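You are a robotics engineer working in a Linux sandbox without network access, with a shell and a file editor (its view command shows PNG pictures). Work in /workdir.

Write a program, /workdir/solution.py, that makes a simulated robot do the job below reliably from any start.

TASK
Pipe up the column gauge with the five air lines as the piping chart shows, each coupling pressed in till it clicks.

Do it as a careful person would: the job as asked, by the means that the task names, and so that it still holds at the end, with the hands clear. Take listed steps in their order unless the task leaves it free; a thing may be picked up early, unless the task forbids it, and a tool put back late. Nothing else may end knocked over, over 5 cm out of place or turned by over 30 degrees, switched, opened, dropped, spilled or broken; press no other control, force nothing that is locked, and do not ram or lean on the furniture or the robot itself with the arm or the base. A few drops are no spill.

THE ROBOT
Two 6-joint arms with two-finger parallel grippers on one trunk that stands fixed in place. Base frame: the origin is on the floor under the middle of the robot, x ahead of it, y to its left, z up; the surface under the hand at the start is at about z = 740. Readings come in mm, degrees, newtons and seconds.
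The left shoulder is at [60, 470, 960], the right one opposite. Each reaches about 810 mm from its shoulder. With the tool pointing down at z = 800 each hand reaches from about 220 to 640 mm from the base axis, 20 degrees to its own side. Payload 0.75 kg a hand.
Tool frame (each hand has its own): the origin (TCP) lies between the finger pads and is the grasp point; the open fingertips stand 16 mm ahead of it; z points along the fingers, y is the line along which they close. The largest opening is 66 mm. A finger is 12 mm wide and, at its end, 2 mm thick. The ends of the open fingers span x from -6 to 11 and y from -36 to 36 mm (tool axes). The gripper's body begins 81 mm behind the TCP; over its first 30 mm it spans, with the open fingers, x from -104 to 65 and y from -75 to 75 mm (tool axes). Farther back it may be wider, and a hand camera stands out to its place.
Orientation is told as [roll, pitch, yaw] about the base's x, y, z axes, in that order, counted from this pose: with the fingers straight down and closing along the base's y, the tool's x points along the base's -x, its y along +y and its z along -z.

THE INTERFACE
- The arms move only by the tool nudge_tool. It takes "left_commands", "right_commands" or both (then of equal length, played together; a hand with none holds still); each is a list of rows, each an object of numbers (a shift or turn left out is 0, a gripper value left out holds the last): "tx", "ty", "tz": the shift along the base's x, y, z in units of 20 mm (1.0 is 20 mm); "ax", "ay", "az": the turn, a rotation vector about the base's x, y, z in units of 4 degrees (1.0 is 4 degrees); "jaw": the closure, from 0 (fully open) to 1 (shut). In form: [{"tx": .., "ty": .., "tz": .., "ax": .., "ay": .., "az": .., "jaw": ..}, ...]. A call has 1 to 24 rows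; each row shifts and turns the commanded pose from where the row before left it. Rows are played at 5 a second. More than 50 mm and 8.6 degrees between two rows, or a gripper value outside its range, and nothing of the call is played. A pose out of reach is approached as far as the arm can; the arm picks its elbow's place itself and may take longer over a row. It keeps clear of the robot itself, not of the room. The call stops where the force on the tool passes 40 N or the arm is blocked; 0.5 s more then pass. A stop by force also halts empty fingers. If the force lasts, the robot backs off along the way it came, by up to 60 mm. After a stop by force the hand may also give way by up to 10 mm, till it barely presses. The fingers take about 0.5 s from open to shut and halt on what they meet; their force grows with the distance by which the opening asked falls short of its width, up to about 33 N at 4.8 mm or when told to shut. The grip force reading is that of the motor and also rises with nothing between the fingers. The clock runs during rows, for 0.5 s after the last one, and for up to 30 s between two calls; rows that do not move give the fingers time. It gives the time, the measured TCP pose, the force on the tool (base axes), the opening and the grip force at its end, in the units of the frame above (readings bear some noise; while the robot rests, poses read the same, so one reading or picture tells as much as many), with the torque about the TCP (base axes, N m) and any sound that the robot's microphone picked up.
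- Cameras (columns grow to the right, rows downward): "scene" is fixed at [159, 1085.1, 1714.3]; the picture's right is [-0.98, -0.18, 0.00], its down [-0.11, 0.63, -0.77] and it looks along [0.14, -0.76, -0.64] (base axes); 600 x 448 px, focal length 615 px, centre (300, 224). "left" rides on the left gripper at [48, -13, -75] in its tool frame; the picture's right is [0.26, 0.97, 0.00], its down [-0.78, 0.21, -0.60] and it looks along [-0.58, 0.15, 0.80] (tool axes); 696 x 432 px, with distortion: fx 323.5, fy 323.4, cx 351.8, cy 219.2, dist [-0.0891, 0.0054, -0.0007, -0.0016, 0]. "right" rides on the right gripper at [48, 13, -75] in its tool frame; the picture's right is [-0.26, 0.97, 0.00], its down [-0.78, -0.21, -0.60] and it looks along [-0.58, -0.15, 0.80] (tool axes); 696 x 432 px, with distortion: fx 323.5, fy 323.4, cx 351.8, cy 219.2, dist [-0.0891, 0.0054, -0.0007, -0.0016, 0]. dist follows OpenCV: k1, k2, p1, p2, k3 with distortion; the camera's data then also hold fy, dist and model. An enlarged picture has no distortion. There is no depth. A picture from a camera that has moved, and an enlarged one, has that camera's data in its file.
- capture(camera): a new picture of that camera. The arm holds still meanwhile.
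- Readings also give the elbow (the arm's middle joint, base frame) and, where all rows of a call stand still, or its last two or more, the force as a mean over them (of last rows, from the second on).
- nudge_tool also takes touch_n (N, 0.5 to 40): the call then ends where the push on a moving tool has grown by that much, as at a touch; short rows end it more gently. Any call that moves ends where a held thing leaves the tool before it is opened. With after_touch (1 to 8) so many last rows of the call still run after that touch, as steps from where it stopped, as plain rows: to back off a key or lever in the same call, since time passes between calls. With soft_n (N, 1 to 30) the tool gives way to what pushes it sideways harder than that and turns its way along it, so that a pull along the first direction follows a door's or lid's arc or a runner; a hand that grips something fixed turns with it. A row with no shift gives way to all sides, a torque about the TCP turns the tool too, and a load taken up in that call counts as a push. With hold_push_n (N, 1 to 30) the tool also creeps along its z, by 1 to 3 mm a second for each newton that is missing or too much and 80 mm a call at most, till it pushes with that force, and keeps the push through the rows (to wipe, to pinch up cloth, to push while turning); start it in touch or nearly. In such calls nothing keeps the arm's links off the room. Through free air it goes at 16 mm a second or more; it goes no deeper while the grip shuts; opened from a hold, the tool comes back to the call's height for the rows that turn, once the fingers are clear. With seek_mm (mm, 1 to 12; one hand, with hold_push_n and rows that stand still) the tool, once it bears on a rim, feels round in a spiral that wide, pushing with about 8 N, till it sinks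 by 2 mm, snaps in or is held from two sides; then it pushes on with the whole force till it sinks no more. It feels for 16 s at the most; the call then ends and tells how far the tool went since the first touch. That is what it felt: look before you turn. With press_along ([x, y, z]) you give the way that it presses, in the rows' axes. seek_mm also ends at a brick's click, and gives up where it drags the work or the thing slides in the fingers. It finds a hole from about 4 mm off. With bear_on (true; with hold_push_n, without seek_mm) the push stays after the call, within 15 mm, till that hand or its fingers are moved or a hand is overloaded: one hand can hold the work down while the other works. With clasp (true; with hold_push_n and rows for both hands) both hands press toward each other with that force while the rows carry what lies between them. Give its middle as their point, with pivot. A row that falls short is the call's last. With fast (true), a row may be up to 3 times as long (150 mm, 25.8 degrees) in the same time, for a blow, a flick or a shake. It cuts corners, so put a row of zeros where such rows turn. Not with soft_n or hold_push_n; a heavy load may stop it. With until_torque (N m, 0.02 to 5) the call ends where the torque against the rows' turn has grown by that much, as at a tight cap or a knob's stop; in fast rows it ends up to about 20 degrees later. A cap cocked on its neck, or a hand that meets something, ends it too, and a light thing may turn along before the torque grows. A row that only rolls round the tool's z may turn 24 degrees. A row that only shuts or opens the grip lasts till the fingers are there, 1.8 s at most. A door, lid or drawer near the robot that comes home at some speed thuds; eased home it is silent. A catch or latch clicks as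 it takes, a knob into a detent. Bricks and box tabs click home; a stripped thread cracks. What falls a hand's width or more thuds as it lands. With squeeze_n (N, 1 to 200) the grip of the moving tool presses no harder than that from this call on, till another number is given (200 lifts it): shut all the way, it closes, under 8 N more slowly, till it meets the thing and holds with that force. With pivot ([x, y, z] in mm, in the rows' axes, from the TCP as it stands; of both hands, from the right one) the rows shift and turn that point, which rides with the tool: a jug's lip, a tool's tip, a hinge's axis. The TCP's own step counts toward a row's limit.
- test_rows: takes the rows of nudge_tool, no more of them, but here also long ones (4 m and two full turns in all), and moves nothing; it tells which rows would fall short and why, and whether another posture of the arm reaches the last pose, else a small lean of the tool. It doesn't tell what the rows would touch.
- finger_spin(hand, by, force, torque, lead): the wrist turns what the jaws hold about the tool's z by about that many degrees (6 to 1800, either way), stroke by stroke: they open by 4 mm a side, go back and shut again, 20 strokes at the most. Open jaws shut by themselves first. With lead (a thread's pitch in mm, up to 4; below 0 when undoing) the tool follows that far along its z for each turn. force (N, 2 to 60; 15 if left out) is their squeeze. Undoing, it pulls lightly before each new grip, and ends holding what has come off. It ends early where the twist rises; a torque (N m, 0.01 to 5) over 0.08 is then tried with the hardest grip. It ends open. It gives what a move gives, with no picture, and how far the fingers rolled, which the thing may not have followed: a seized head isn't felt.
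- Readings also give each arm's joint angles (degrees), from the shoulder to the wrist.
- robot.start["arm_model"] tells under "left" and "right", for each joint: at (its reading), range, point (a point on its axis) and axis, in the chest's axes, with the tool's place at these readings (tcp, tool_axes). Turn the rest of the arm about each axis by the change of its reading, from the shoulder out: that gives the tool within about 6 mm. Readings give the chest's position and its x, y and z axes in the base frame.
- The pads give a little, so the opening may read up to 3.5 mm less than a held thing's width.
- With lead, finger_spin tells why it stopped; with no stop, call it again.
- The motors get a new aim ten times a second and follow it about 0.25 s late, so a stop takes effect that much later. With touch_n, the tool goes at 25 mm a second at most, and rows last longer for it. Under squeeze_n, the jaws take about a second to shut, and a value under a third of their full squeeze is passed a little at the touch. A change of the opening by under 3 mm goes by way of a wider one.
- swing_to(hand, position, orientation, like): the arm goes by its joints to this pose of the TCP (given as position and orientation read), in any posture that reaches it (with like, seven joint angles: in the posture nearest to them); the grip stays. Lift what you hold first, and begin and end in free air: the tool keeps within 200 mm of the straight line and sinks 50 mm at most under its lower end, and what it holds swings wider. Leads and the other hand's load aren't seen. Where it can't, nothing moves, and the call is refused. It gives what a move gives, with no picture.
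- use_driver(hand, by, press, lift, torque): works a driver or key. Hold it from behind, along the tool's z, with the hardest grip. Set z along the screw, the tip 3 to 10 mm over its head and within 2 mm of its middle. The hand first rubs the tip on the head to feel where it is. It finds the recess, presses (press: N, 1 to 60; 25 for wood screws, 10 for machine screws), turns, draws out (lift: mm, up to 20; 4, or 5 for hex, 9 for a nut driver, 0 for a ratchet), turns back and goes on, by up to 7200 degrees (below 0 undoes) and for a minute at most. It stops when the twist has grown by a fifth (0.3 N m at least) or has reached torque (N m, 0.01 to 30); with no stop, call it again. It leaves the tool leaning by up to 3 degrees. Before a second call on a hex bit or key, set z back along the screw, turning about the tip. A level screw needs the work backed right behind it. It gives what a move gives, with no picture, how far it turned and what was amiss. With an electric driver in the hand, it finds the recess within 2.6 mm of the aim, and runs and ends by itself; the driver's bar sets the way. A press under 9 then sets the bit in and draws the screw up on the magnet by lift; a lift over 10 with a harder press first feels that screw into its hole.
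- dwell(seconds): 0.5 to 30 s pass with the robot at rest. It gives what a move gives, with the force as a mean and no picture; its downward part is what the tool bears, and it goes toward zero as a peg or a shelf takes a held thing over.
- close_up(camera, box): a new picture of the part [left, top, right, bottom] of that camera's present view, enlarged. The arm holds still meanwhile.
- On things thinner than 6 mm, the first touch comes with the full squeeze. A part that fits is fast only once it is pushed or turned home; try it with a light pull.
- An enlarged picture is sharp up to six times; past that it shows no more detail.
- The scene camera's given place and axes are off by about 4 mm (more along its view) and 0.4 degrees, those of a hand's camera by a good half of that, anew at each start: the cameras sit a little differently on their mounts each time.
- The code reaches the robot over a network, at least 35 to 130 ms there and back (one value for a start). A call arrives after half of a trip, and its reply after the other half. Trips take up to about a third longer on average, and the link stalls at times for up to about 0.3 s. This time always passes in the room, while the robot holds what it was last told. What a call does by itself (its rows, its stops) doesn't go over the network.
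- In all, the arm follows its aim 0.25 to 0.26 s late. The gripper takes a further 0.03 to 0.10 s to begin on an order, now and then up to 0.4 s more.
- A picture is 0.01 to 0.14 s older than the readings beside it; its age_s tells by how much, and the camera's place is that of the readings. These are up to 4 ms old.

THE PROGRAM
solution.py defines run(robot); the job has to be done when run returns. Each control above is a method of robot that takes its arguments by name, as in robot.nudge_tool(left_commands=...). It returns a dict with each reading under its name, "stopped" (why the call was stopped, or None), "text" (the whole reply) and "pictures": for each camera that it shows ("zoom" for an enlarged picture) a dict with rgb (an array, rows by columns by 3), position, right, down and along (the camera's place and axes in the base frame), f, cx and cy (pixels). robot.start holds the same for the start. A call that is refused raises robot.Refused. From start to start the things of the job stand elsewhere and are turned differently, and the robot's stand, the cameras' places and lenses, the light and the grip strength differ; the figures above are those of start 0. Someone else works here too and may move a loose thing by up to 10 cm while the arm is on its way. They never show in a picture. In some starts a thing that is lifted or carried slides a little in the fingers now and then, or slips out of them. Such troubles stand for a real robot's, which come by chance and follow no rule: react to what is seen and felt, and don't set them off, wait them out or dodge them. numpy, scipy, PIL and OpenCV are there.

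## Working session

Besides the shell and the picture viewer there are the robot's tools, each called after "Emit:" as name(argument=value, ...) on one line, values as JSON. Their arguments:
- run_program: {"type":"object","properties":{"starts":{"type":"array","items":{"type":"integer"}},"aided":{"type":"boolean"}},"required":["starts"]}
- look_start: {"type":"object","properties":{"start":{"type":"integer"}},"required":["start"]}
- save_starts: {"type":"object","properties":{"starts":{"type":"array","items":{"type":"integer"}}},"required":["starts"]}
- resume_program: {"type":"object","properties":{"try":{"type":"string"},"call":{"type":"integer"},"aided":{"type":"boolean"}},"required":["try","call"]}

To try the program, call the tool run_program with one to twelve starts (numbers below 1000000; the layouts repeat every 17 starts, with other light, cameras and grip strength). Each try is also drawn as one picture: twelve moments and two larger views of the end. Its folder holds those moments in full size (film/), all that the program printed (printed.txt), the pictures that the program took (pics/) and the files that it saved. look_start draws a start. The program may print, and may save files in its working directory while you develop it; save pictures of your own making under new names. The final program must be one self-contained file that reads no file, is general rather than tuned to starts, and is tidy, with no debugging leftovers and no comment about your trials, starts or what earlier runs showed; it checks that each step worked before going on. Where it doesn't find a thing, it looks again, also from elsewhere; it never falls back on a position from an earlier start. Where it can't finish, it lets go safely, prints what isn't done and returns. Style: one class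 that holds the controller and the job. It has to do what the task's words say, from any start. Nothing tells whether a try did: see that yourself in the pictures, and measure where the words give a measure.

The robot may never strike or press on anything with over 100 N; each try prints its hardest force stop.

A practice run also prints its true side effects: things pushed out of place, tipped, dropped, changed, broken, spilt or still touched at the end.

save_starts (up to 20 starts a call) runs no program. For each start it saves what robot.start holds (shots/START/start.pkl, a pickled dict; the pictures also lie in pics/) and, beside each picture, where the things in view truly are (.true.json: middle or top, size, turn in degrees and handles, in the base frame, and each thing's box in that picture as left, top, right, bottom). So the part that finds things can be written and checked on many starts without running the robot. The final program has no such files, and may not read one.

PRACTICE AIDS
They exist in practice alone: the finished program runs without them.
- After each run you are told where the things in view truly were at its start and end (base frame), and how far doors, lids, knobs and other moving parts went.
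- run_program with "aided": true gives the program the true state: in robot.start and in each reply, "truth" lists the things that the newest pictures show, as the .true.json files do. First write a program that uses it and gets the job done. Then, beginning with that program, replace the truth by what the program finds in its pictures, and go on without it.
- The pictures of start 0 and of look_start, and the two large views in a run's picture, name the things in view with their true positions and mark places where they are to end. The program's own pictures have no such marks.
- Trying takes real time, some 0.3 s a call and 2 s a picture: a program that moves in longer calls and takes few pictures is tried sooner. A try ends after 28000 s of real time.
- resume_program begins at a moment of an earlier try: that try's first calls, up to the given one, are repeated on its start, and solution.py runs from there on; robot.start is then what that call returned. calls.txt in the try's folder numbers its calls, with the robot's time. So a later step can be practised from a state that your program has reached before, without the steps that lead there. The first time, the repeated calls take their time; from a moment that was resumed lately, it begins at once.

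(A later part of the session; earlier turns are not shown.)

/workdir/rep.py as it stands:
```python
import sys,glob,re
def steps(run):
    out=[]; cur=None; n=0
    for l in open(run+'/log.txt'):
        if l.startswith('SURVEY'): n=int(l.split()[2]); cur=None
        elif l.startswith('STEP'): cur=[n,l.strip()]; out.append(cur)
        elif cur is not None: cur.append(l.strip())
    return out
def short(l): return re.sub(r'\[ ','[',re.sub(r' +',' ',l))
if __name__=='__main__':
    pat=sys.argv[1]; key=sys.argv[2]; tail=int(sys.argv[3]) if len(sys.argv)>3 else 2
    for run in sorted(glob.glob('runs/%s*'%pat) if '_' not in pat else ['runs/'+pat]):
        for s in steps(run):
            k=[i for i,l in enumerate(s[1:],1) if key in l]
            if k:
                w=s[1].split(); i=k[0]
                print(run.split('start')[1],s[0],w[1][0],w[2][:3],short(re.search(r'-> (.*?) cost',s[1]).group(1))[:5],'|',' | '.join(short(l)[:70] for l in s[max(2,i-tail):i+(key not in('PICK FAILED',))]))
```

```bash
cd /workdir; python3 rep.py 041 FAILED 3 | cut -c1-270; R=runs/041_start345; grep -E "^STEP|SURVEY" $R/log.txt | sed 's/  */ /g' | cut -c1-200 | sed -n '13,46p'
```

```text
343 374 r gre 3 | touch [0.7 -0. 1.3] True [-2.4, -0.9, 1.8] | width 12.7 | STOP call 394 stopped in row 8 (right hand): the held thing left the t | PICK FAILED 0.3
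344 640 r gre WIDTH | down miss [1. 0.2 -0.1] 0 | touch [-0.3 0.7 0.8] True [-0.1, 0.2, 2.9] | width 12.5 | PICK FAILED 0.0
345 89 l bla BLOW | socket [1.6 0.4 -3.4] 17.2 | pulled [1.8 -1.1 8.6] [2.0, -1.6, -3.5] | held 0.63 [3.3 -0.1 10.3] [-0.3 77.4 0.3] | PLUG FAILED 12.8
345 770 r gre (arra | touch [2. 2.4 4.3] False [1.1, 0.0, 0.7] | touch [1. 0.9 -0.9] False [-2.9, -1.5, 6.5] | width 0.0 | PICK FAILED 0.0
345 904 r gre (arra | touch [3.6 2.3 6.4] False [-0.9, -0.3, 0.3] | touch [1.1 2.2 -0.8] False [-2.0, 0.3, 6.7] | width 0.1 | PICK FAILED 0.1
345 941 r gre (arra | touch [3.6 2.6 7.2] False [1.8, 0.7, 1.8] | touch [0.1 2.1 -1. ] True [0.3, 0.5, 1.9] | width 0.2 | PICK FAILED 0.2
345 991 r gre (arra | touch [2.1 2.5 4.7] False [0.9, 0.0, 0.1] | touch [1.3 2.1 -0.5] False [-1.7, 0.3, 5.6] | width 0.0 | PICK FAILED 0.0
345 1028 r gre (arra | touch [1.7 2.8 5.7] False [0.2, 0.6, 1.2] | touch [-0.2 1.4 -0.8] False [-4.9, -3.3, 10.7] | width 0.0 | PICK FAILED 0.0
345 1064 r gre (arra | touch [1.2 2. 4.5] False [-0.8, -0.5, 1.0] | touch [-0.1 1. -1.1] False [-5.1, -2.6, 9.4] | width 0.0 | PICK FAILED 0.0
345 1100 r gre (arra | rake out [-37.9 -3.3 0.8] [4.0, 2.9, 0.9] | touch [-3.6 0.4 -0.4] False [-2.6, -1.9, 0.3] | width 0.0 | PICK FAILED 0.0
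346 599 r blu (arra | down miss [-0.6 0.4 1.7] 3 | touch [0.9 -0.8 2.6] True [-0.5, -0.2, 3.9] | width 0.0 | PICK FAILED 0.0
353 642 l blu AIR | drift 0.76 [-0.3 0.1 0.7] [0.1 -0. -0. ] | nut 0.88 [-0.1 0.8 -0.3] [0.9 -0.9 1.1] | covered 0.79 | PLUG FAILED 12.7
355 681 r gre WIDTH | down miss [1.1 1.9 2.4] 1 | fit 0.74 [2.9 2.7 13.7] 1.0 | fit 0.74 [2.9 2.7 13.7] 1.0 | PICK FAILED 18.7
SURVEY call 468 t=548 real 1055 blu(305,-362,-95 s1.00 c30) blu(345,-6,76 s0.96 c30) red(340,56,138 s1.00 c30) gre(508,-232,-93 s0.96 c30) gre(440,277,82 s0.86 c30) red>gre gre>red
STEP right blue [344.7 -5.8] -> (array([337.6, 130. ]), 86) cost 47.1 rank 0.0 lean 33 skew 0 tilt 0 tail 0
SURVEY call 503 t=589 real 1179 blu(350,141,76 s1.00 c30) blu(329,-224,-100 s1.00 c30) red(336,67,140 s0.77 c10) gre(436,284,82 s0.95 c30) gre(509,-232,-92 s0.87 c30) red>gre gre>red
STEP left blue [349.9 141. ] -> B cost 21.7 rank 10.0 lean 33 skew 0 tilt 0 tail 0 az 5.0 ahead 130 drag [337.4 450. ]
SURVEY call 591 t=690 real 1371 blu(344,213,158 s1.00 c30) red(343,58,139 s0.99 c30) gre(510,-230,-93 s0.96 c30) gre(443,278,82 s0.88 c30) blu>gre red>gre gre>red
STEP left blue [343.8 213.2] -> AIR cost 0.0 rank 0 lean 33 skew 0 tilt 0 tail 0 az 0.0 ahead 130 drag None
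SURVEY call 646 t=752 real 1474 red(343,58,139 s0.99 c30) gre(510,-230,-92 s0.93 c1) gre(442,277,82 s0.87 c30) red>gre gre>red
STEP left green [442.3 277.2] -> (array([302.6, 90. ]), 93) cost 72.7 rank 22.5 lean 33 skew 180 tilt 0 tail 0
SURVEY call 680 t=794 real 1554 red(329,16,-176 s1.00 c15) gre(504,-223,-94 s1.00 c30) gre(349,151,46 s1.00 c30) red>gre gre>red
STEP right red [329.2 16.4] -> (array([337.7, -30. ]), 142) cost 61.7 rank 40.0 lean 0 skew 0 tilt 0 tail 0
SURVEY call 716 t=833 real 1627 red(318,-17,175 s1.00 c30) gre(349,148,46 s1.00 c30) red>gre gre>red
STEP right red [317.9 -16.9] -> 2 cost 13.1 rank 98 lean 33 skew -12 tilt 0 tail 0 az 0.0 ahead 130 drag None
SURVEY call 770 t=893 real 1769 gre(504,-228,-95 s1.00 c30) gre(352,148,59 s1.00 c30)
STEP right green [ 504.2 -228.1] -> (array([ 442.9, -389.9]), -80) cost 67.2 rank 15.0 lean 0 skew 0 tilt 20 tail 0
SURVEY call 809 t=932 real 1857 gre(503,-228,-96 s1.00 c30) gre(351,152,59 s1.00 c30)
STEP left green [351. 152.5] -> (array([372.6, 90. ]), 52) cost 64.3 rank 15.0 lean 33 skew 0 tilt 0 tail 0
SURVEY call 844 t=971 real 1919 gre(371,109,36 s1.00 c30)
STEP right green [371. 109.] -> 3 cost 60.0 rank 11.8 lean 33 skew 0 tilt 0 tail 0 az 0.0 ahead 130 drag None
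SURVEY call 904 t=1044 real 2050 gre(506,-232,-96 s1.00 c30)
STEP right green [ 505.6 -232.1] -> (array([ 372.9, -430. ]), -117) cost 93.6 rank 0.0 lean 0 skew 0 tilt 20 tail 0
SURVEY call 941 t=1081 real 2094 gre(507,-230,-94 s1.00 c30)
STEP right green [ 506.9 -229.8] -> (array([ 372.9, -430. ]), -117) cost 118.1 rank 0.0 lean 0 skew 0 tilt 20 tail 0
SURVEY call 979 t=1119 real 2136 gre(512,-230,-91 s1.00 c30)
SURVEY call 991 t=1127 real 2151 gre(504,-234,-90 s1.00 c30)
STEP right green [ 504.3 -233.8] -> (array([ 372.9, -430. ]), -117) cost 142.6 rank 0.0 lean 0 skew 0 tilt 20 tail 0
SURVEY call 1028 t=1164 real 2197 gre(506,-234,-87 s1.00 c30)
STEP right green [ 505.6 -233.9] -> (array([ 372.9, -430. ]), -117) cost 167.1 rank 0.0 lean 0 skew 0 tilt 20 tail 0
SURVEY call 1064 t=1201 real 2239 gre(510,-230,-87 s1.00 c30)
STEP right green [ 510.4 -229.6] -> (array([ 372.9, -430. ]), -117) cost 191.7 rank 0.0 lean 0 skew 0 tilt 20 tail 0
SURVEY call 1100 t=1238 real 2286 gre(507,-230,-85 s1.00 c30)
STEP right green [ 507.5 -230.2] -> (array([ 372.9, -430. ]), -117) cost 216.1 rank 0.0 lean 0 skew 0 tilt 20 tail 0
SURVEY call 1138 t=1275 real 2332 gre(505,-233,-87 s1.00 c30)
STEP right green [ 504.5 -233.2] -> (array([ 372.9, -430. ]), -117) cost 240.6 rank 0.0 lean 0 skew 0 tilt 20 tail 0
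SURVEY call 1179 t=1319 real 2405 gre(405,-407,-100 s1.00 c30)
```

```bash
cd /workdir && wc -l src/*.py solution.py && cat build.sh && grep -n "def " src/c_job.py
```

```text
   151 src/a_geometry.py
   502 src/b_vision.py
  1045 src/c_job.py
    61 src/d_dev.py
  1759 solution.py
  3518 total
#!/bin/bash
cd /workdir
if [ "$1" = final ]; then cat src/a_geometry.py src/b_vision.py src/c_job.py | grep -v '#D$' > solution.py
else cat src/a_geometry.py src/b_vision.py src/c_job.py src/d_dev.py $1 > solution.py; fi
python3 -m py_compile solution.py && wc -l solution.py
6:    def __init__(self, robot):
28:    def call(self, name, **arguments):
38:    def pose(self, hand):
42:    def opening(self, hand):
45:    def holds(self, hand):
48:    def play(self, paths, step=40, opening=None, rest=0, **options):
66:    def move(self, hand, tcp, axes=None, **options):
69:    def shift(self, hand, by, **options):
72:    def set_fingers(self, hand, opening):
75:    def felt(self, hand, *rows):
80:    def bear(self, hand, point, force, wanted):
93:    def come_down(self, hand, tcp, axes, heights, within=0.8, **options):
107:    def route(self, hand, tcp, yaw, lean, tether=None):
132:    def route_cost(self, hand, path, tether):
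147:    def travel(self, hand, tcp, yaw, lean, tether=None, **options):
153:    def rise(self, hand, z=CARRY_Z, **options):
157:    def park(self, hand):
162:    def calibrate(self, hand):
175:    def picture(self, hand, box, error=np.zeros(6)):
186:    def picture_of(self, hand, points):
194:    def look_down(self, x, y, apart=270):
211:    def find_ports(self):
222:            def misses(x):
242:    def check_seated(self):
255:    def free_ports(self, colour):
258:    def survey(self, again=0):
265:    def read_table(self, tops):
286:    def read_hoses(self, whole):
307:    def ends(self):
310:    def misses_at(self, end):
316:    def port(self, name):
319:    def from_row(self, points):
322:    def collides(self, tcp, axes):
333:    def plan_grip(self, hand, centre, yaw, lean=GRIP_LEAN, skews=(0, 6, -6, 12, -12, 17, -17), tilt=0):
346:    def plan_plug(self, hand, port):
368:    def readiness(self, centre, yaw, ports, plugs):
378:    def spots(self):
383:    def prospect(self, colour, place, port, far_port, plugs):
391:    def plan_drag(self, hand, far, port, far_port, plugs):
411:    def anchor(self, end):
420:    def plan_lay_down(self, hand, end, grip, plugs):
450:    def tether(self, colour):
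457:    def trouble(self, hand, end):
463:    def depth(self, colour):
469:    def hindrance(self, colour, port, far):
477:    def plugging_steps(self, hand, end, plugs):
494:    def moving_steps(self, hand, end, plugs):
512:    def hose_grips(self, colour):
524:    def choose(self):
528:        def steps_of(kind, ends):
542:    def locate_lying(self, hand, end):
554:    def approach(self, hand, end, grip):
561:    def hover(self, hand, end, grip):
582:    def pick(self, hand, end, grip):
605:    def rake(self, hand, tcp, axes):
622:    def pick_hose(self, hand, end, grip):
649:    def swing_hose(self, hand, end, spot, grip):
665:    def lay_down(self, hand, spot, grip, tether):
674:    def measure_held(self, hand):
695:    def nose(self):
699:    def locate_port(self, hand, guess, span):
727:    def aim(self, hand, place, leaning):
733:    def line_up(self, hand, port, plan, tether=None):
737:    def sightings(self, hand, port, plan, span):
750:    def sight_port(self, hand, port, plan):
753:    def align(self, hand):
770:    def plug(self, step):
803:    def sweep(self, hand, seen, side):
812:    def press_in(self, step, seen):
829:    def finish(self, step):
842:    def insert(self, hand, mouth, axes):
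844:        def sunk():
866:    def press(self, hand, point, force, idle, hardest, deepest):
880:    def in_socket(self, hand, seen):
888:    def locate_collar(self, hand, stand):
904:    def push_home(self, hand, collar, axes, hardest):
918:    def draw_out(self, hand, stand):
934:    def let_go(self, hand):
942:    def put_back(self, hand, end, grip):
952:    def set_down(self, hand):
961:    def conclude(self, step, plugged):
972:    def carry_out(self, step):
992:    def latch(self, port):
1007:    def progress(self):
1010:    def pipe_up(self):
1024:    def run(self):
1044:def run(robot):
```

```bash
cd /workdir && sed -n 1,545p src/c_job.py
```

```text
class GaugePiper:
    """Drives the two arms and does the job."""

    def __init__(self, robot):
        self.robot = robot
        self.reading = robot.start
        self.lens, self.mount = {}, {}
        for hand in SIDE:
            self.lens[hand] = make_view(robot.start["pictures"][hand])
            tcp, axes = self.pose(hand)
            self.mount[hand] = (self.lens[hand].p - tcp) @ axes, axes.T @ self.lens[hand].R
        self.eye = {hand: self.mount[hand][0] for hand in SIDE}     # where each camera really sits on its hand
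        self.row_origin, self.row_axes = None, np.eye(3)
        self.camera_error = {hand: np.zeros(6) for hand in SIDE}    # turn and shift, high over the table
        self.port_offsets = {hand: {} for hand in SIDE}             # port -> where the hand found it instead
        self.loose, self.courses, self.strands, self.crossings = {}, {}, {}, []
        self.seated = {}                                            # port -> colour
        self.moves = {colour: [] for colour in CHART}               # where it was laid since it was last plugged
        self.missed_grips, self.missed_ports = [], []
        self.unlatched = {}                                         # port -> the step that left its coupling so
        self.held = NOMINAL_HOLD
        self.clicked = self.popped = False

    # ------------------------------------------------------------------------------------------ moving

    def call(self, name, **arguments):
        reply = getattr(self.robot, name)(**arguments)
        if "left_position" in reply:
            self.reading = reply
        heard = str(reply.get("heard", ""))
        self.clicked |= "snap" in heard or "click" in heard
        self.popped |= "pop" in heard
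        dbg_call(self, name, arguments, reply)  #D
        return reply

    def pose(self, hand):
        turned = Rotation.from_euler("xyz", self.reading[hand + "_orientation"], degrees=True).as_matrix()
        return np.array(self.reading[hand + "_position"], float), turned @ np.diag([-1.0, 1, -1])

    def opening(self, hand):
        return self.reading[hand + "_grip_width"]

    def holds(self, hand):
        return 9 < self.opening(hand) < 14.2

    def play(self, paths, step=40, opening=None, rest=0, **options):
        """Move hands through poses, counted from where they are measured to be. False if stopped."""
        rows = {}
        for hand, path in paths.items():
            rows[hand] = []
            for (p, R), (q, S) in zip([self.pose(hand)] + path, path):
                shift, swing = q - p, turn_of(S @ R.T)
                count = int(np.ceil(max(norm(shift) / step, norm(swing) / 8.4, 1)))
                rows[hand] += [row_of(shift / count, swing / count)] * count
        count = max(map(len, rows.values())) + rest
        jaw = {} if opening is None else {"jaw": 1 - opening / FULL_OPENING}
        rows = {hand: [{**row, **jaw} for row in own + [{}] * (count - len(own))] for hand, own in rows.items()}
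        for first in range(0, count, 24):
            commands = {hand + "_commands": own[first:first + 24] for hand, own in rows.items()}
            if self.call("nudge_tool", **commands, **options)["stopped"]:
                return False
        return True

    def move(self, hand, tcp, axes=None, **options):
        return self.play({hand: [(tcp, self.pose(hand)[1] if axes is None else axes)]}, **options)

    def shift(self, hand, by, **options):
        return self.move(hand, self.pose(hand)[0] + by, **options)

    def set_fingers(self, hand, opening):
        self.call("nudge_tool", **{hand + "_commands": [{"jaw": 1 - opening / FULL_OPENING}]})

    def felt(self, hand, *rows):
        """The mean force on the tool once it has come to rest after these rows."""
        reply = self.call("nudge_tool", **{hand + "_commands": [*rows, {}, {}, {}]})
        return np.array(reply.get(hand + "_mean force", reply[hand + "_contact_force"]), float)

    def bear(self, hand, point, force, wanted):
        """Change the force on a point of the tool toward a wanted one, by flexing the soft joints."""
        tcp, axes = self.pose(hand)
        base, elbow, wrist = shoulder(hand), np.array(self.reading[hand + "_elbow"]), tcp - HAND_LENGTH * axes[:, 2]
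        across = unit(np.cross(UP, wrist - base))
        forearm = unit(wrist - elbow)
        joints = np.array([UP, across, across, forearm, unit(np.cross(forearm, axes[:, 2])), axes[:, 2]])
        pivots = np.array([base, base, elbow, wrist, wrist, wrist])
        flex = np.cross(joints, tcp + axes @ point - pivots) @ (force - wanted) * 0.8e-3 / JOINT_STIFFNESS
        shift, swing = flex @ np.cross(joints, tcp - pivots), np.degrees(flex @ joints)
        share = 8 / max(norm(shift), 8)
        return self.felt(hand, row_of(share * shift, share * swing))

    def come_down(self, hand, tcp, axes, heights, within=0.8, **options):
        """Lower the tool over a point in stages; each stage makes up for what the soft joints left."""
        for height in heights:
            if not self.move(hand, tcp + height * UP, axes, step=12, **options):
                return False
        for _ in range(4):
            miss = tcp + heights[-1] * UP - self.pose(hand)[0]
            if norm(miss[:2]) < within and abs(miss[2]) < 3:
                break
            if not self.move(hand, self.pose(hand)[0] + miss * [1, 1, 0.5], axes, **options):
                break
        dbg("   down miss", tcp + heights[-1] * UP - self.pose(hand)[0], _)  #D
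        return norm((tcp - self.pose(hand)[0])[:2]) < 4

    def route(self, hand, tcp, yaw, lean, tether=None):
        """The shortest way to a pose that suits the wrist; the hand turns upright if it has to."""
        start, axes = self.pose(hand)
        yaw0, lean0 = yaw_and_lean(axes)
        hubs = []
        for share in (0, 0.5, 1):
            out = (start + share * (tcp - start) - shoulder(hand)) * [1, 1, 0]
            hub = shoulder(hand) + unit(out) * np.clip(norm(out), 290, 500)
            hub[2] = max(start[2] + share * (tcp[2] - start[2]), CARRY_Z)
            if self.row_origin is not None:
                hub -= self.row_axes[:, 0] * max(self.from_row(hub)[0] + 110, 0)
            hubs.append(hub)
        best = (np.inf, None)
        for swing in (wrap(yaw - yaw0), wrap(yaw - yaw0) - np.copysign(360, wrap(yaw - yaw0))):
            ways = [[]] + [[(*hub, yaw0, 0), (*hub, yaw0 + swing, 0)] for hub in hubs]
            ways += [[(*hubs[0], yaw0, 0), (*hubs[2], yaw0 + swing, 0)]]
            for way in ways:
                corners = np.array([(*start, yaw0, lean0), *way, (*tcp, yaw0 + swing, lean)])
                counts = [2 + int(max(norm(leg[:3]) / 35, norm(leg[3:]) / 8)) for leg in np.diff(corners, axis=0)]
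                steps = np.concatenate([np.linspace(a, b, n)[1:] for a, b, n in zip(corners, corners[1:], counts)])
                path = [(s[:3], tool_axes(*s[3:])) for s in steps]
                best = min(best, (self.route_cost(hand, path, tether), path), key=lambda pair: pair[0])
        if best[0] > 100: dbg("   route cost", best[0], len(best[1]))  #D
        return best[1]

    def route_cost(self, hand, path, tether):
        cost, before = len(path), None
        for tcp, axes in path:
            now = posture(hand, tcp, axes)
            if now is None:
                cost += 200
                continue
            if before and max(abs(now.roll - before.roll), abs(now.spin - before.spin)) > 50:
                cost += 1000
            cost += 0.5 * max(18 - now.bend, 0) + 300 * self.collides(tcp, axes)
            if tether:
                cost += max(norm(tcp - tether[0]) - tether[1], 0)
            before = now
        return cost

    def travel(self, hand, tcp, yaw, lean, tether=None, **options):
        done = self.play({hand: self.route(hand, tcp, yaw, lean, tether)}, rest=1, **options)
        p, R = self.pose(hand)
        if not done or norm(p - tcp) > 30 or self.reading[hand + "_joint angles"][5] < 0: dbg("   travel", done, p - tcp, turn_of(R @ tool_axes(yaw, lean).T), self.reading[hand + "_joint angles"])  #D
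        return done and norm(p - tcp) < 45 and norm(turn_of(R @ tool_axes(yaw, lean).T)) < 10

    def rise(self, hand, z=CARRY_Z, **options):
        tcp = self.pose(hand)[0]
        return tcp[2] > z - 10 or self.shift(hand, (z - tcp[2]) * UP, **{"step": 20, **options})

    def park(self, hand):
        self.travel(hand, np.array([300, 430 * SIDE[hand], 1080]), 180, 0)

    # ------------------------------------------------------------------------------------------ looking

    def calibrate(self, hand):
        """Learn from the outline of the open fingers where the hand's camera really sits."""
        for _ in range(2):
            self.set_fingers(hand, FULL_OPENING)
            view = make_view(self.call("capture", camera=hand)["pictures"][hand])
            groups = along_sight(view, *self.pose(hand), range(-9, 10, 3))
            fit = best_fit(view, finger_outline, groups, 8, FINGER_LEEWAY)
            dbg("EYE", hand, "%.2f" % fit.share, self.eye[hand] - (view.p - fit.p) @ fit.R)  #D
            if fit.share > 0.75:
                self.eye[hand] = (view.p - fit.p) @ fit.R
                return
            self.shift(hand, [-40, 60 * SIDE[hand], 0], rest=2)

    def picture(self, hand, box, error=np.zeros(6)):
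        """An enlarged picture, with the tool's pose and the fingers as they stand in it."""
        view = make_view(self.call("close_up", camera=hand, box=[float(b) for b in box])["pictures"]["zoom"])
        offset, mounted = self.mount[hand]
        view.tcp = view.p - view.R @ mounted.T @ offset + error[3:]
        view.R = turn(error[:3]) @ view.R
        view.axes = view.R @ mounted.T
        view.p = view.tcp + view.axes @ self.eye[hand]
        view.fingers = [view.tcp + finger_points(self.opening(hand), side) @ view.axes.T for side in (1, -1)]
        return view

    def picture_of(self, hand, points):
        lens, (tcp, axes) = self.lens[hand], self.pose(hand)
        lens.p, lens.R = tcp + axes @ self.eye[hand], axes @ self.mount[hand][1]
        pixels, size = project(lens, points), np.array(lens.rgb.shape[1::-1])
        half = size / 2 * np.clip(1.12 * np.max(np.ptp(pixels, axis=0) / size), 1 / 6, 0.98)
        middle = np.clip((pixels.min(0) + pixels.max(0)) / 2, half, size - half)
        return self.picture(hand, np.r_[middle - half, middle + half])

    def look_down(self, x, y, apart=270):
        """Pictures of a strip across the table, from both hands, in the part of the view clear of the fingers."""
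        paths = {}
        for hand, side in SIDE.items():
            eye = np.array([np.clip(x - 170, 215, 390), y + side * apart, TABLE_Z + 430])
            tilt = 22.5 + bearing([eye[2] - TABLE_Z, x - eye[0]])
            offset, mounted = self.mount[hand]
            camera = turn([0, -tilt, 0]) @ np.array([[0, 1, 0], [1, 0, 0], [0, 0, -1]])
            axes = turn(-self.camera_error[hand][:3]) @ camera @ mounted.T
            tcp = eye - axes @ offset
            paths[hand] = self.route(hand, tcp, *yaw_and_lean(axes))[:-1] + [(tcp, axes)]
        self.play(paths)
        self.play({hand: [] for hand in SIDE}, opening=0, rest=3)
        height, width = self.lens["left"].rgb.shape[:2]
        boxes = [[left * width, 0, (left + 0.475) * width, 0.475 * height] for left in (0.07, 0.455)]
        return [(hand, self.picture(hand, box, self.camera_error[hand])) for hand in SIDE for box in boxes]

    def find_ports(self):
        """Place the row of ports and, with it, learn how each hand's camera is off."""
        sightings = {hand: [] for hand in SIDE}
        for attempt, (ahead, apart) in enumerate(((520, 230), (620, 230), (570, 330), (440, 230), (700, 180))):
            for hand, view in self.look_down(ahead, 0, apart):
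                sightings[hand] += [(view, nut) for nut in find_nuts(top_view(view, NUT_Z))]
            matched = {hand: [(*seen[k], port) for k, port in match_row([nut for _, nut in seen])]
                       for hand, seen in sightings.items()}
            if min(len({port for _, _, port in found}) for found in matched.values()) < (6 if attempt < 2 else 4):
                continue

            def misses(x):
                errors = x[3:].reshape(2, 6)
                terms = [x[2:3] / 2, (errors / [3.5, 3.5, 3.5, 6, 6, 6]).ravel()]
                for error, found in zip(errors, matched.values()):
                    for view, nut, port in found:
                        eye = view.tcp + error[3:] + turn(error[:3]) @ (view.p - view.tcp)
                        ray = turn(error[:3]) @ (nut - view.p)
                        spot = eye + ray * (NUT_Z - eye[2]) / ray[2]
                        terms.append((spot - PORTS[port] * level(x[2] + 90))[:2] / 2 - x[:2] / 2)
                return np.concatenate(terms)

            first = np.median([nut[:2] - [0, PORTS[port]] for found in matched.values() for _, nut, port in found], 0)
            fit = least_squares(misses, np.r_[first, np.zeros(13)], loss="soft_l1")
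            dbg("ROW", fit.x, [len(f) for f in matched.values()], np.median(np.abs(fit.fun[13:])), np.abs(fit.fun[:13]).max())  #D
            if np.median(np.abs(fit.fun[13:])) < 2 and np.abs(fit.fun[:13]).max() < 3.5:
                self.row_origin, self.row_axes = np.r_[fit.x[:2], NUT_Z], turn([0, 0, fit.x[2]])
                self.camera_error = dict(zip(SIDE, fit.x[3:].reshape(2, 6)))
                return True
        return False

    def check_seated(self):
        """Look along the row of ports, after a pop from several sides: an open socket has lost its coupling."""
        for apart in (230, 160, 320):
            for _, view in self.look_down(*(self.row_origin[:2] + [0, 30]), apart):
                dbg_seated(self, view)  #D
                for nut, port in product(find_nuts(top_view(view, NUT_Z), 0.65), PORTS):
                    if port in self.seated and norm(nut - self.port(port)) < 20:
                        del self.seated[port]
                        self.unlatched.pop(port, None)
                        self.popped = False
            if not self.popped:
                break

    def free_ports(self, colour):
        return [port for port in CHART[colour] if port not in self.seated]

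    def survey(self, again=0):
        """Find the loose couplings and the hoses; each time it is done again, from somewhat elsewhere."""
        nudge = 35 * np.array([np.sin(2.4 * again), 2 * np.sin(1.3 * again)])
        tops = [top_view(view, LYING_Z) for ahead in (-85, -225)
                for _, view in self.look_down(*(self.row_origin[:2] + [ahead, 30] + nudge))]
        self.read_table(tops)

    def read_table(self, tops):
        """Keep the likeliest couplings in these top views, as many of each line as are still to be plugged."""
        untouched = [colour for colour in CHART if len(self.free_ports(colour)) == 2]
        whole = join_tops(tops, self.row_origin[:2] + [-320, -600], (290, 1240), untouched)
< truncated lines 269-300 >
...    self.strands["black"] = np.zeros((0, 2))
        for end in self.ends():
            body = end.p[:2] + patch(range(-20, 10, 2), (-6, -2, 2, 6)) @ turn([0, 0, -end.yaw])[:2, :2]
            self.strands[end.colour] = np.r_[self.strands[end.colour], body]
        for end in self.ends():
            end.clearance = clearance(self.strands, end.colour, end.p, end.yaw)

    def ends(self):
        return [end for ends in self.loose.values() for end in ends]

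    def misses_at(self, end):
        """The hands that have failed to take this coupling where it lies."""
        return [hand for colour, p, hand in self.missed_grips if colour == end.colour and norm(p - end.p) < 30]

    # ------------------------------------------------------------------------------------------ planning

    def port(self, name):
        return self.row_origin + PORTS[name] * self.row_axes[:, 1]

    def from_row(self, points):
        return (points - self.row_origin) @ self.row_axes

    def collides(self, tcp, axes):
        """Whether the hand would meet the blocks, a seated coupling or what stands behind the ports."""
        if self.row_origin is None:
            return False
        x, y, z = self.from_row(tcp + HAND @ axes.T).T
        tops = np.select([x > 70, x > 32, x > BLOCK_FRONT - 6], [250, 75, 2], -np.inf)
        tops[(np.abs(y - 30) > 430) & (x < 70)] = -np.inf
        for port in self.seated:
            tops[np.hypot(x, y - PORTS[port]) < 20] = 34
        return bool(np.any(z < tops))

    def plan_grip(self, hand, centre, yaw, lean=GRIP_LEAN, skews=(0, 6, -6, 12, -12, 17, -17), tilt=0):
        """How this hand can grip a lying coupling, or None."""
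        for skew in skews:
            grip = SimpleNamespace(skew=skew, lean=lean, tilt=tilt)
            tcp, axes = grip_pose(centre, yaw, grip)
            low, high = posture(hand, tcp, axes), posture(hand, tcp + 90 * UP, axes)
            if (low and high and low.twist < 166 and abs(low.spin - high.spin) < 50
                    and not self.collides(tcp - 0.9 * tilt * self.row_axes[:, 0], axes)):
                strain = 0.4 * max(low.reach - 560, 0) + max(15 - min(low.bend, high.bend), 0)
                grip.cost = abs(wrap(2 * skew)) / 2 + tilt + strain
                return grip
        return None

    def plan_plug(self, hand, port):
        """The tool's yaw for pressing a coupling into this port and how far ahead the hand lines up, or None."""
        best = None
        for azimuth in range(-60, 61, 5):
            yaw = bearing(self.row_axes[:, 0]) + 180 + azimuth
            axes = tool_axes(yaw, GRIP_LEAN - 90)
            tcp = self.port(port) + 28 * UP - 10 * level(yaw + 180)
            there = posture(hand, tcp, axes)
            if not there or self.collides(tcp, axes):
                continue
            misses = sum(miss[:2] == (port, hand) and abs(wrap(miss[2] - yaw)) < 15 for miss in self.missed_ports)
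            for ahead in (130, 100, 70):
                before = posture(hand, tcp + 50 * UP - ahead * self.row_axes[:, 0], axes)
                if before and before.reach > 230 and abs(there.spin - before.spin) < 60:
                    cost = (0.15 * abs(azimuth) + 0.6 * max(38 - there.bend, 0) + 0.5 * max(20 - before.bend, 0)
                            + 0.3 * max(there.reach - 550, 0) + 0.5 * max(abs(there.spin) - 155, 0)
                            + 0.1 * (130 - ahead) + 12 * misses)
                    if best is None or cost < best.cost:
                        best = SimpleNamespace(yaw=yaw, ahead=ahead, cost=cost)
                    break
        return best

    def readiness(self, centre, yaw, ports, plugs):
        """The cost of taking a coupling from such a place straight to one of these ports; inf if no hand can."""
        costs = [np.inf]
        for hand in SIDE:
            ways = [plugs[hand, port].cost for port in ports if plugs[hand, port]]
            grip = ways and self.plan_grip(hand, centre, yaw)
            if grip:
                costs.append(grip.cost + min(ways))
        return min(costs)

    def spots(self):
        """Places on the table, well away from its edges and from the blocks."""
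        return [self.row_origin + self.row_axes @ [x, y, LYING_Z - NUT_Z]
                for x in range(TABLE_FRONT + 45, -100, 35) for y in range(-490, 531, 40)]

    def prospect(self, colour, place, port, far_port, plugs):
        """How well the far end will lie once the first is in its port: the hose turns it and pushes it outward."""
        out = (place - self.port(port)) * [1, 1, 0]
        pushed = self.port(port) + unit(out) * (LINE_LENGTH[colour] - ARCH)
        brink = norm(out) < LINE_LENGTH[colour] - 150 and self.from_row(pushed)[0] < TABLE_FRONT + 25
        cramped = ramp(self.from_row(place)[0], BLOCK_FRONT - 60, BLOCK_FRONT - 30)
        return min(self.readiness(place, bearing(out), [far_port], plugs), 40) + 80 * brink + 40 * cramped

    def plan_drag(self, hand, far, port, far_port, plugs):
        """Where the first end has to be carried on its way, so that the far end comes to lie well: (cost, place)."""
        length = LINE_LENGTH[far.colour]
        best = (np.inf, None)
        if norm((far.p - self.port(port))[:2]) < length - 60:
            best = (0.6 * self.prospect(far.colour, far.p, port, far_port, plugs), None)
        span = np.sqrt(length**2 - (CARRY_Z - LYING_Z)**2)
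        for spot in self.spots():
            pull = norm(far.p - spot) - span
            lands, yaw = spot + span * unit(far.p - spot), bearing(far.p - spot)
            if pull < 20 or norm((lands - self.port(port))[:2]) > length - 90 or self.from_row(lands)[0] > -85:
                continue
            way = spot + (CARRY_Z - LYING_Z) * UP
            if 8 + pull / 25 < best[0] and posture(hand, way, tool_axes(yaw + 180, 0)):
                cost = (8 + pull / 25 + 0.6 * self.prospect(far.colour, lands, port, far_port, plugs)
                        + 4 * min(clutter(self.strands, far.colour, lands, 30), 4)
                        + 0.03 * max(self.from_row(way)[0] + 170, 0))
                best = min(best, (cost, SimpleNamespace(p=way, yaw=yaw + 180)), key=lambda pair: pair[0])
        return best

    def anchor(self, end):
        """Where the rest of a line is seated or lies, and how far from there this end is best laid down."""
        length, tether = LINE_LENGTH[end.colour], self.tether(end.colour)
        others = [other.p for other in self.loose[end.colour] if other is not end]
        if tether or others:
            return (tether[0], tether[1] - ARCH) if tether else (others[0], length - 30)
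        tip = np.r_[self.courses.get(end.colour, [end.p[:2]])[-1], LYING_Z]
        return tip, min(norm(end.p - tip) + 40, length)

    def plan_lay_down(self, hand, end, grip, plugs):
        """A clear place to which this hand can move a coupling and from which it can be plugged: (cost, place)."""
        free, tether = self.free_ports(end.colour), self.tether(end.colour)
        source, stretch = self.anchor(end)
        margin = 150 if len(self.loose[end.colour]) < len(free) == 2 else min(1.5 * end.tail, 130)
        best = (np.inf, None)
        for spot in self.spots():
            if norm(spot - end.p) < 45 + end.tail or tether and norm(spot - source) > tether[1] - 30:
                continue
            cost = (norm(spot - end.p) / 40 + 0.05 * max(min(norm(spot - self.port(port)) for port in free) - 200, 0)
                    + 15 * sum(norm(spot - tried) < 50 for tried in self.moves[end.colour])
                    + 0.3 * max(TABLE_FRONT + margin - self.from_row(spot)[0], 0))
            natural = bearing(spot - source)
            cost += 0.15 * max(stretch - norm(spot - source), 0) + 0.3 * max(abs(wrap(natural - end.yaw)) - 90, 0)
            for twist in (0, 20, -20) if end.tail else (0, 30, -30, 60, -60):
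                held = spot - end.tail * level(natural + twist)
                ahead = self.from_row(held)[0]
                if cost + abs(twist) / 10 > best[0] or not TABLE_FRONT + 30 < ahead < BLOCK_FRONT - 40:
                    continue
                there = self.plan_grip(hand, held, natural + twist, grip.lean, [grip.skew])
                if there:
                    yaws = natural + twist / 3 + np.array([-18, 18])
                    unready = np.mean([min(self.readiness(spot, yaw, free, plugs), 70) for yaw in yaws])
                    crowding = 8 * min(clutter(self.strands, end.colour, spot, 35), 6)
                    total = cost + abs(twist) / 10 + there.cost + unready + crowding
                    place = SimpleNamespace(p=spot, held=held, yaw=natural + twist, unready=unready)
                    best = min(best, (total, place), key=lambda pair: pair[0])
                    break
        return best

    def tether(self, colour):
        """The seated end of a line and how far from it the other end may be carried, or None."""
        for port in CHART[colour]:
            if port in self.seated:
                return self.port(port) + 30 * UP, LINE_LENGTH[colour] - 50
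        return None

    def trouble(self, hand, end):
        """How badly a coupling lies: among other lines, poorly seen, or missed before."""
        misses = self.misses_at(end)
        crowding = 80 if end.clearance < 5 else 40 * ramp(end.clearance, 13, 8)
        return crowding + 20 * len(misses) + 15 * misses.count(hand) + 120 * max(0.55 - end.score, 0)

    def depth(self, colour):
        """Lines are taken from the top of the heap, so that none drags another along or is woven into it."""
        above = [upper for upper, lower in self.crossings if lower == colour]
        avoidable = any((colour, upper) not in self.crossings for upper in above)
        return (45 if len(self.free_ports(colour)) == 2 else 80) * min(len(above), 2) + 30 * avoidable

    def hindrance(self, colour, port, far):
        """How much the hose would be in the way afterwards: slack on the table, or a loop across free ports."""
        if len(self.free_ports(colour)) == 1:
            right, left = sorted(PORTS[name] for name in CHART[colour])
            return 18 * sum(right < PORTS[name] < left for name in PORTS if name not in self.seated)
        slack = LINE_LENGTH[colour] - norm((far.p - self.port(port))[:2]) if far else 0
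        return 10 + 0.25 * max(slack - 130, 0) + 0.03 * max(-PORTS[port], 0)

    def plugging_steps(self, hand, end, plugs):
        grip, free = self.plan_grip(hand, end.p, end.yaw), self.free_ports(end.colour)
        far = next((other for other in self.loose[end.colour] if other is not end), None)
        for port in free:
            if not grip or not plugs[hand, port]:
                continue
            cost, drag = 0, None
            if len(free) == 2:
                far_port = free[1 - free.index(port)]
                cost, drag = self.plan_drag(hand, far, port, far_port, plugs) if far else (60, None)
                cost += 25 * bool(far and (end.p - far.p) @ (self.port(port) - self.port(far_port)) < 0)
            cost += self.trouble(hand, end) + grip.cost + 0.5 * plugs[hand, port].cost
            cost += 15 * sum(miss[0] == port for miss in self.missed_ports)
            rank = self.depth(end.colour) + self.hindrance(end.colour, port, far)
            yield SimpleNamespace(cost=cost, rank=rank, hand=hand, end=end, grip=grip, port=port,
                                  plan=plugs[hand, port], drag=drag)

    def moving_steps(self, hand, end, plugs):
        """A coupling may be moved with any grip; among lines, by a block or after a miss an upright one is surest."""
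        upright = (0, 18, GRIP_LEAN, -15)
        leans = upright if self.misses_at(end) or end.clearance < 11 or end.tail else (GRIP_LEAN, 18, 0, -15)
        free = self.free_ports(end.colour)
        lone = len(self.loose[end.colour]) < len(free) == 2
        unready = np.inf if end.tail else self.readiness(end.p, end.yaw, free, plugs) + self.trouble(hand, end)
        for about in (0, 180):
            for tilt, lean in (*product([0], leans), *product([GRIP_TILT], upright)):
                grip = self.plan_grip(hand, end.p, end.yaw, lean, about + np.array([0, 10, -10]), tilt)
                cost, spot = self.plan_lay_down(hand, end, grip, plugs) if grip else (np.inf, None)
                if spot:
                    needless = max(lone, ramp(unready, 25, 15), 0.6 * ramp(unready - spot.unready, 20, 0))
                    cost = 45 + 0.7 * self.trouble(hand, end) + grip.cost + 0.5 * cost + about / 20 + 60 * needless
                    rank = 0.5 * self.depth(end.colour) + 15 * len(self.moves[end.colour])
                    yield SimpleNamespace(cost=cost, rank=rank, hand=hand, end=end, grip=grip, port=None, spot=spot)
                    break

    def hose_grips(self, colour):
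        """Places on a hose by which its far end can be fetched; each stands in for a coupling with that tail."""
        course = self.courses.get(colour, np.zeros((0, 2)))
        start = ARCH - 20 if self.tether(colour) else 17
        for k in range(len(course) - 25, 10, -25):
            along = start + np.linalg.norm(np.diff(course[:k:5], axis=0), axis=1).sum()
            p, yaw = np.r_[course[k], LYING_Z], bearing(course[k + 10] - course[k - 10])
            tail = max(LINE_LENGTH[colour] - along, 40)
            if TABLE_FRONT + 20 < self.from_row(p)[0] < BLOCK_FRONT - 30 and along > 2.4 * start and tail < 260:
                yield SimpleNamespace(colour=colour, p=p, yaw=yaw, tail=tail, score=0.5 - tail / 800,
                                      clearance=clearance(self.strands, colour, p, yaw) - 4)

    def choose(self):
        """The next step: plug a coupling that lies well, else move one to a better place, if need be by its hose."""
        plugs = {(hand, port): self.plan_plug(hand, port) for hand in SIDE for port in PORTS}

        def steps_of(kind, ends):
            return [step for end in ends for hand in SIDE for step in kind(hand, end, plugs) if step.cost < np.inf]

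        steps = steps_of(self.plugging_steps, self.ends())
        if not any(step.cost + self.depth(step.end.colour) < 45 for step in steps):
            steps += steps_of(self.moving_steps, self.ends())
            for colour in filter(self.free_ports, CHART):
                if not any(step.end.colour == colour and len(self.misses_at(step.end)) < 3 for step in steps):
                    steps += steps_of(self.moving_steps, self.hose_grips(colour))
        dbg_steps(self, steps)  #D
        return min(steps, key=lambda step: step.cost + step.rank, default=None)

    # ------------------------------------------------------------------------------------------ handling

    def locate_lying(self, hand, end):
        """Find a coupling anew, from over the place where it was seen; None if it is gone."""
        view = self.picture_of(hand, end.p + 67 * STAR[[0, 1, 3, 4]])
        top = top_view(view, end.p[2])
```

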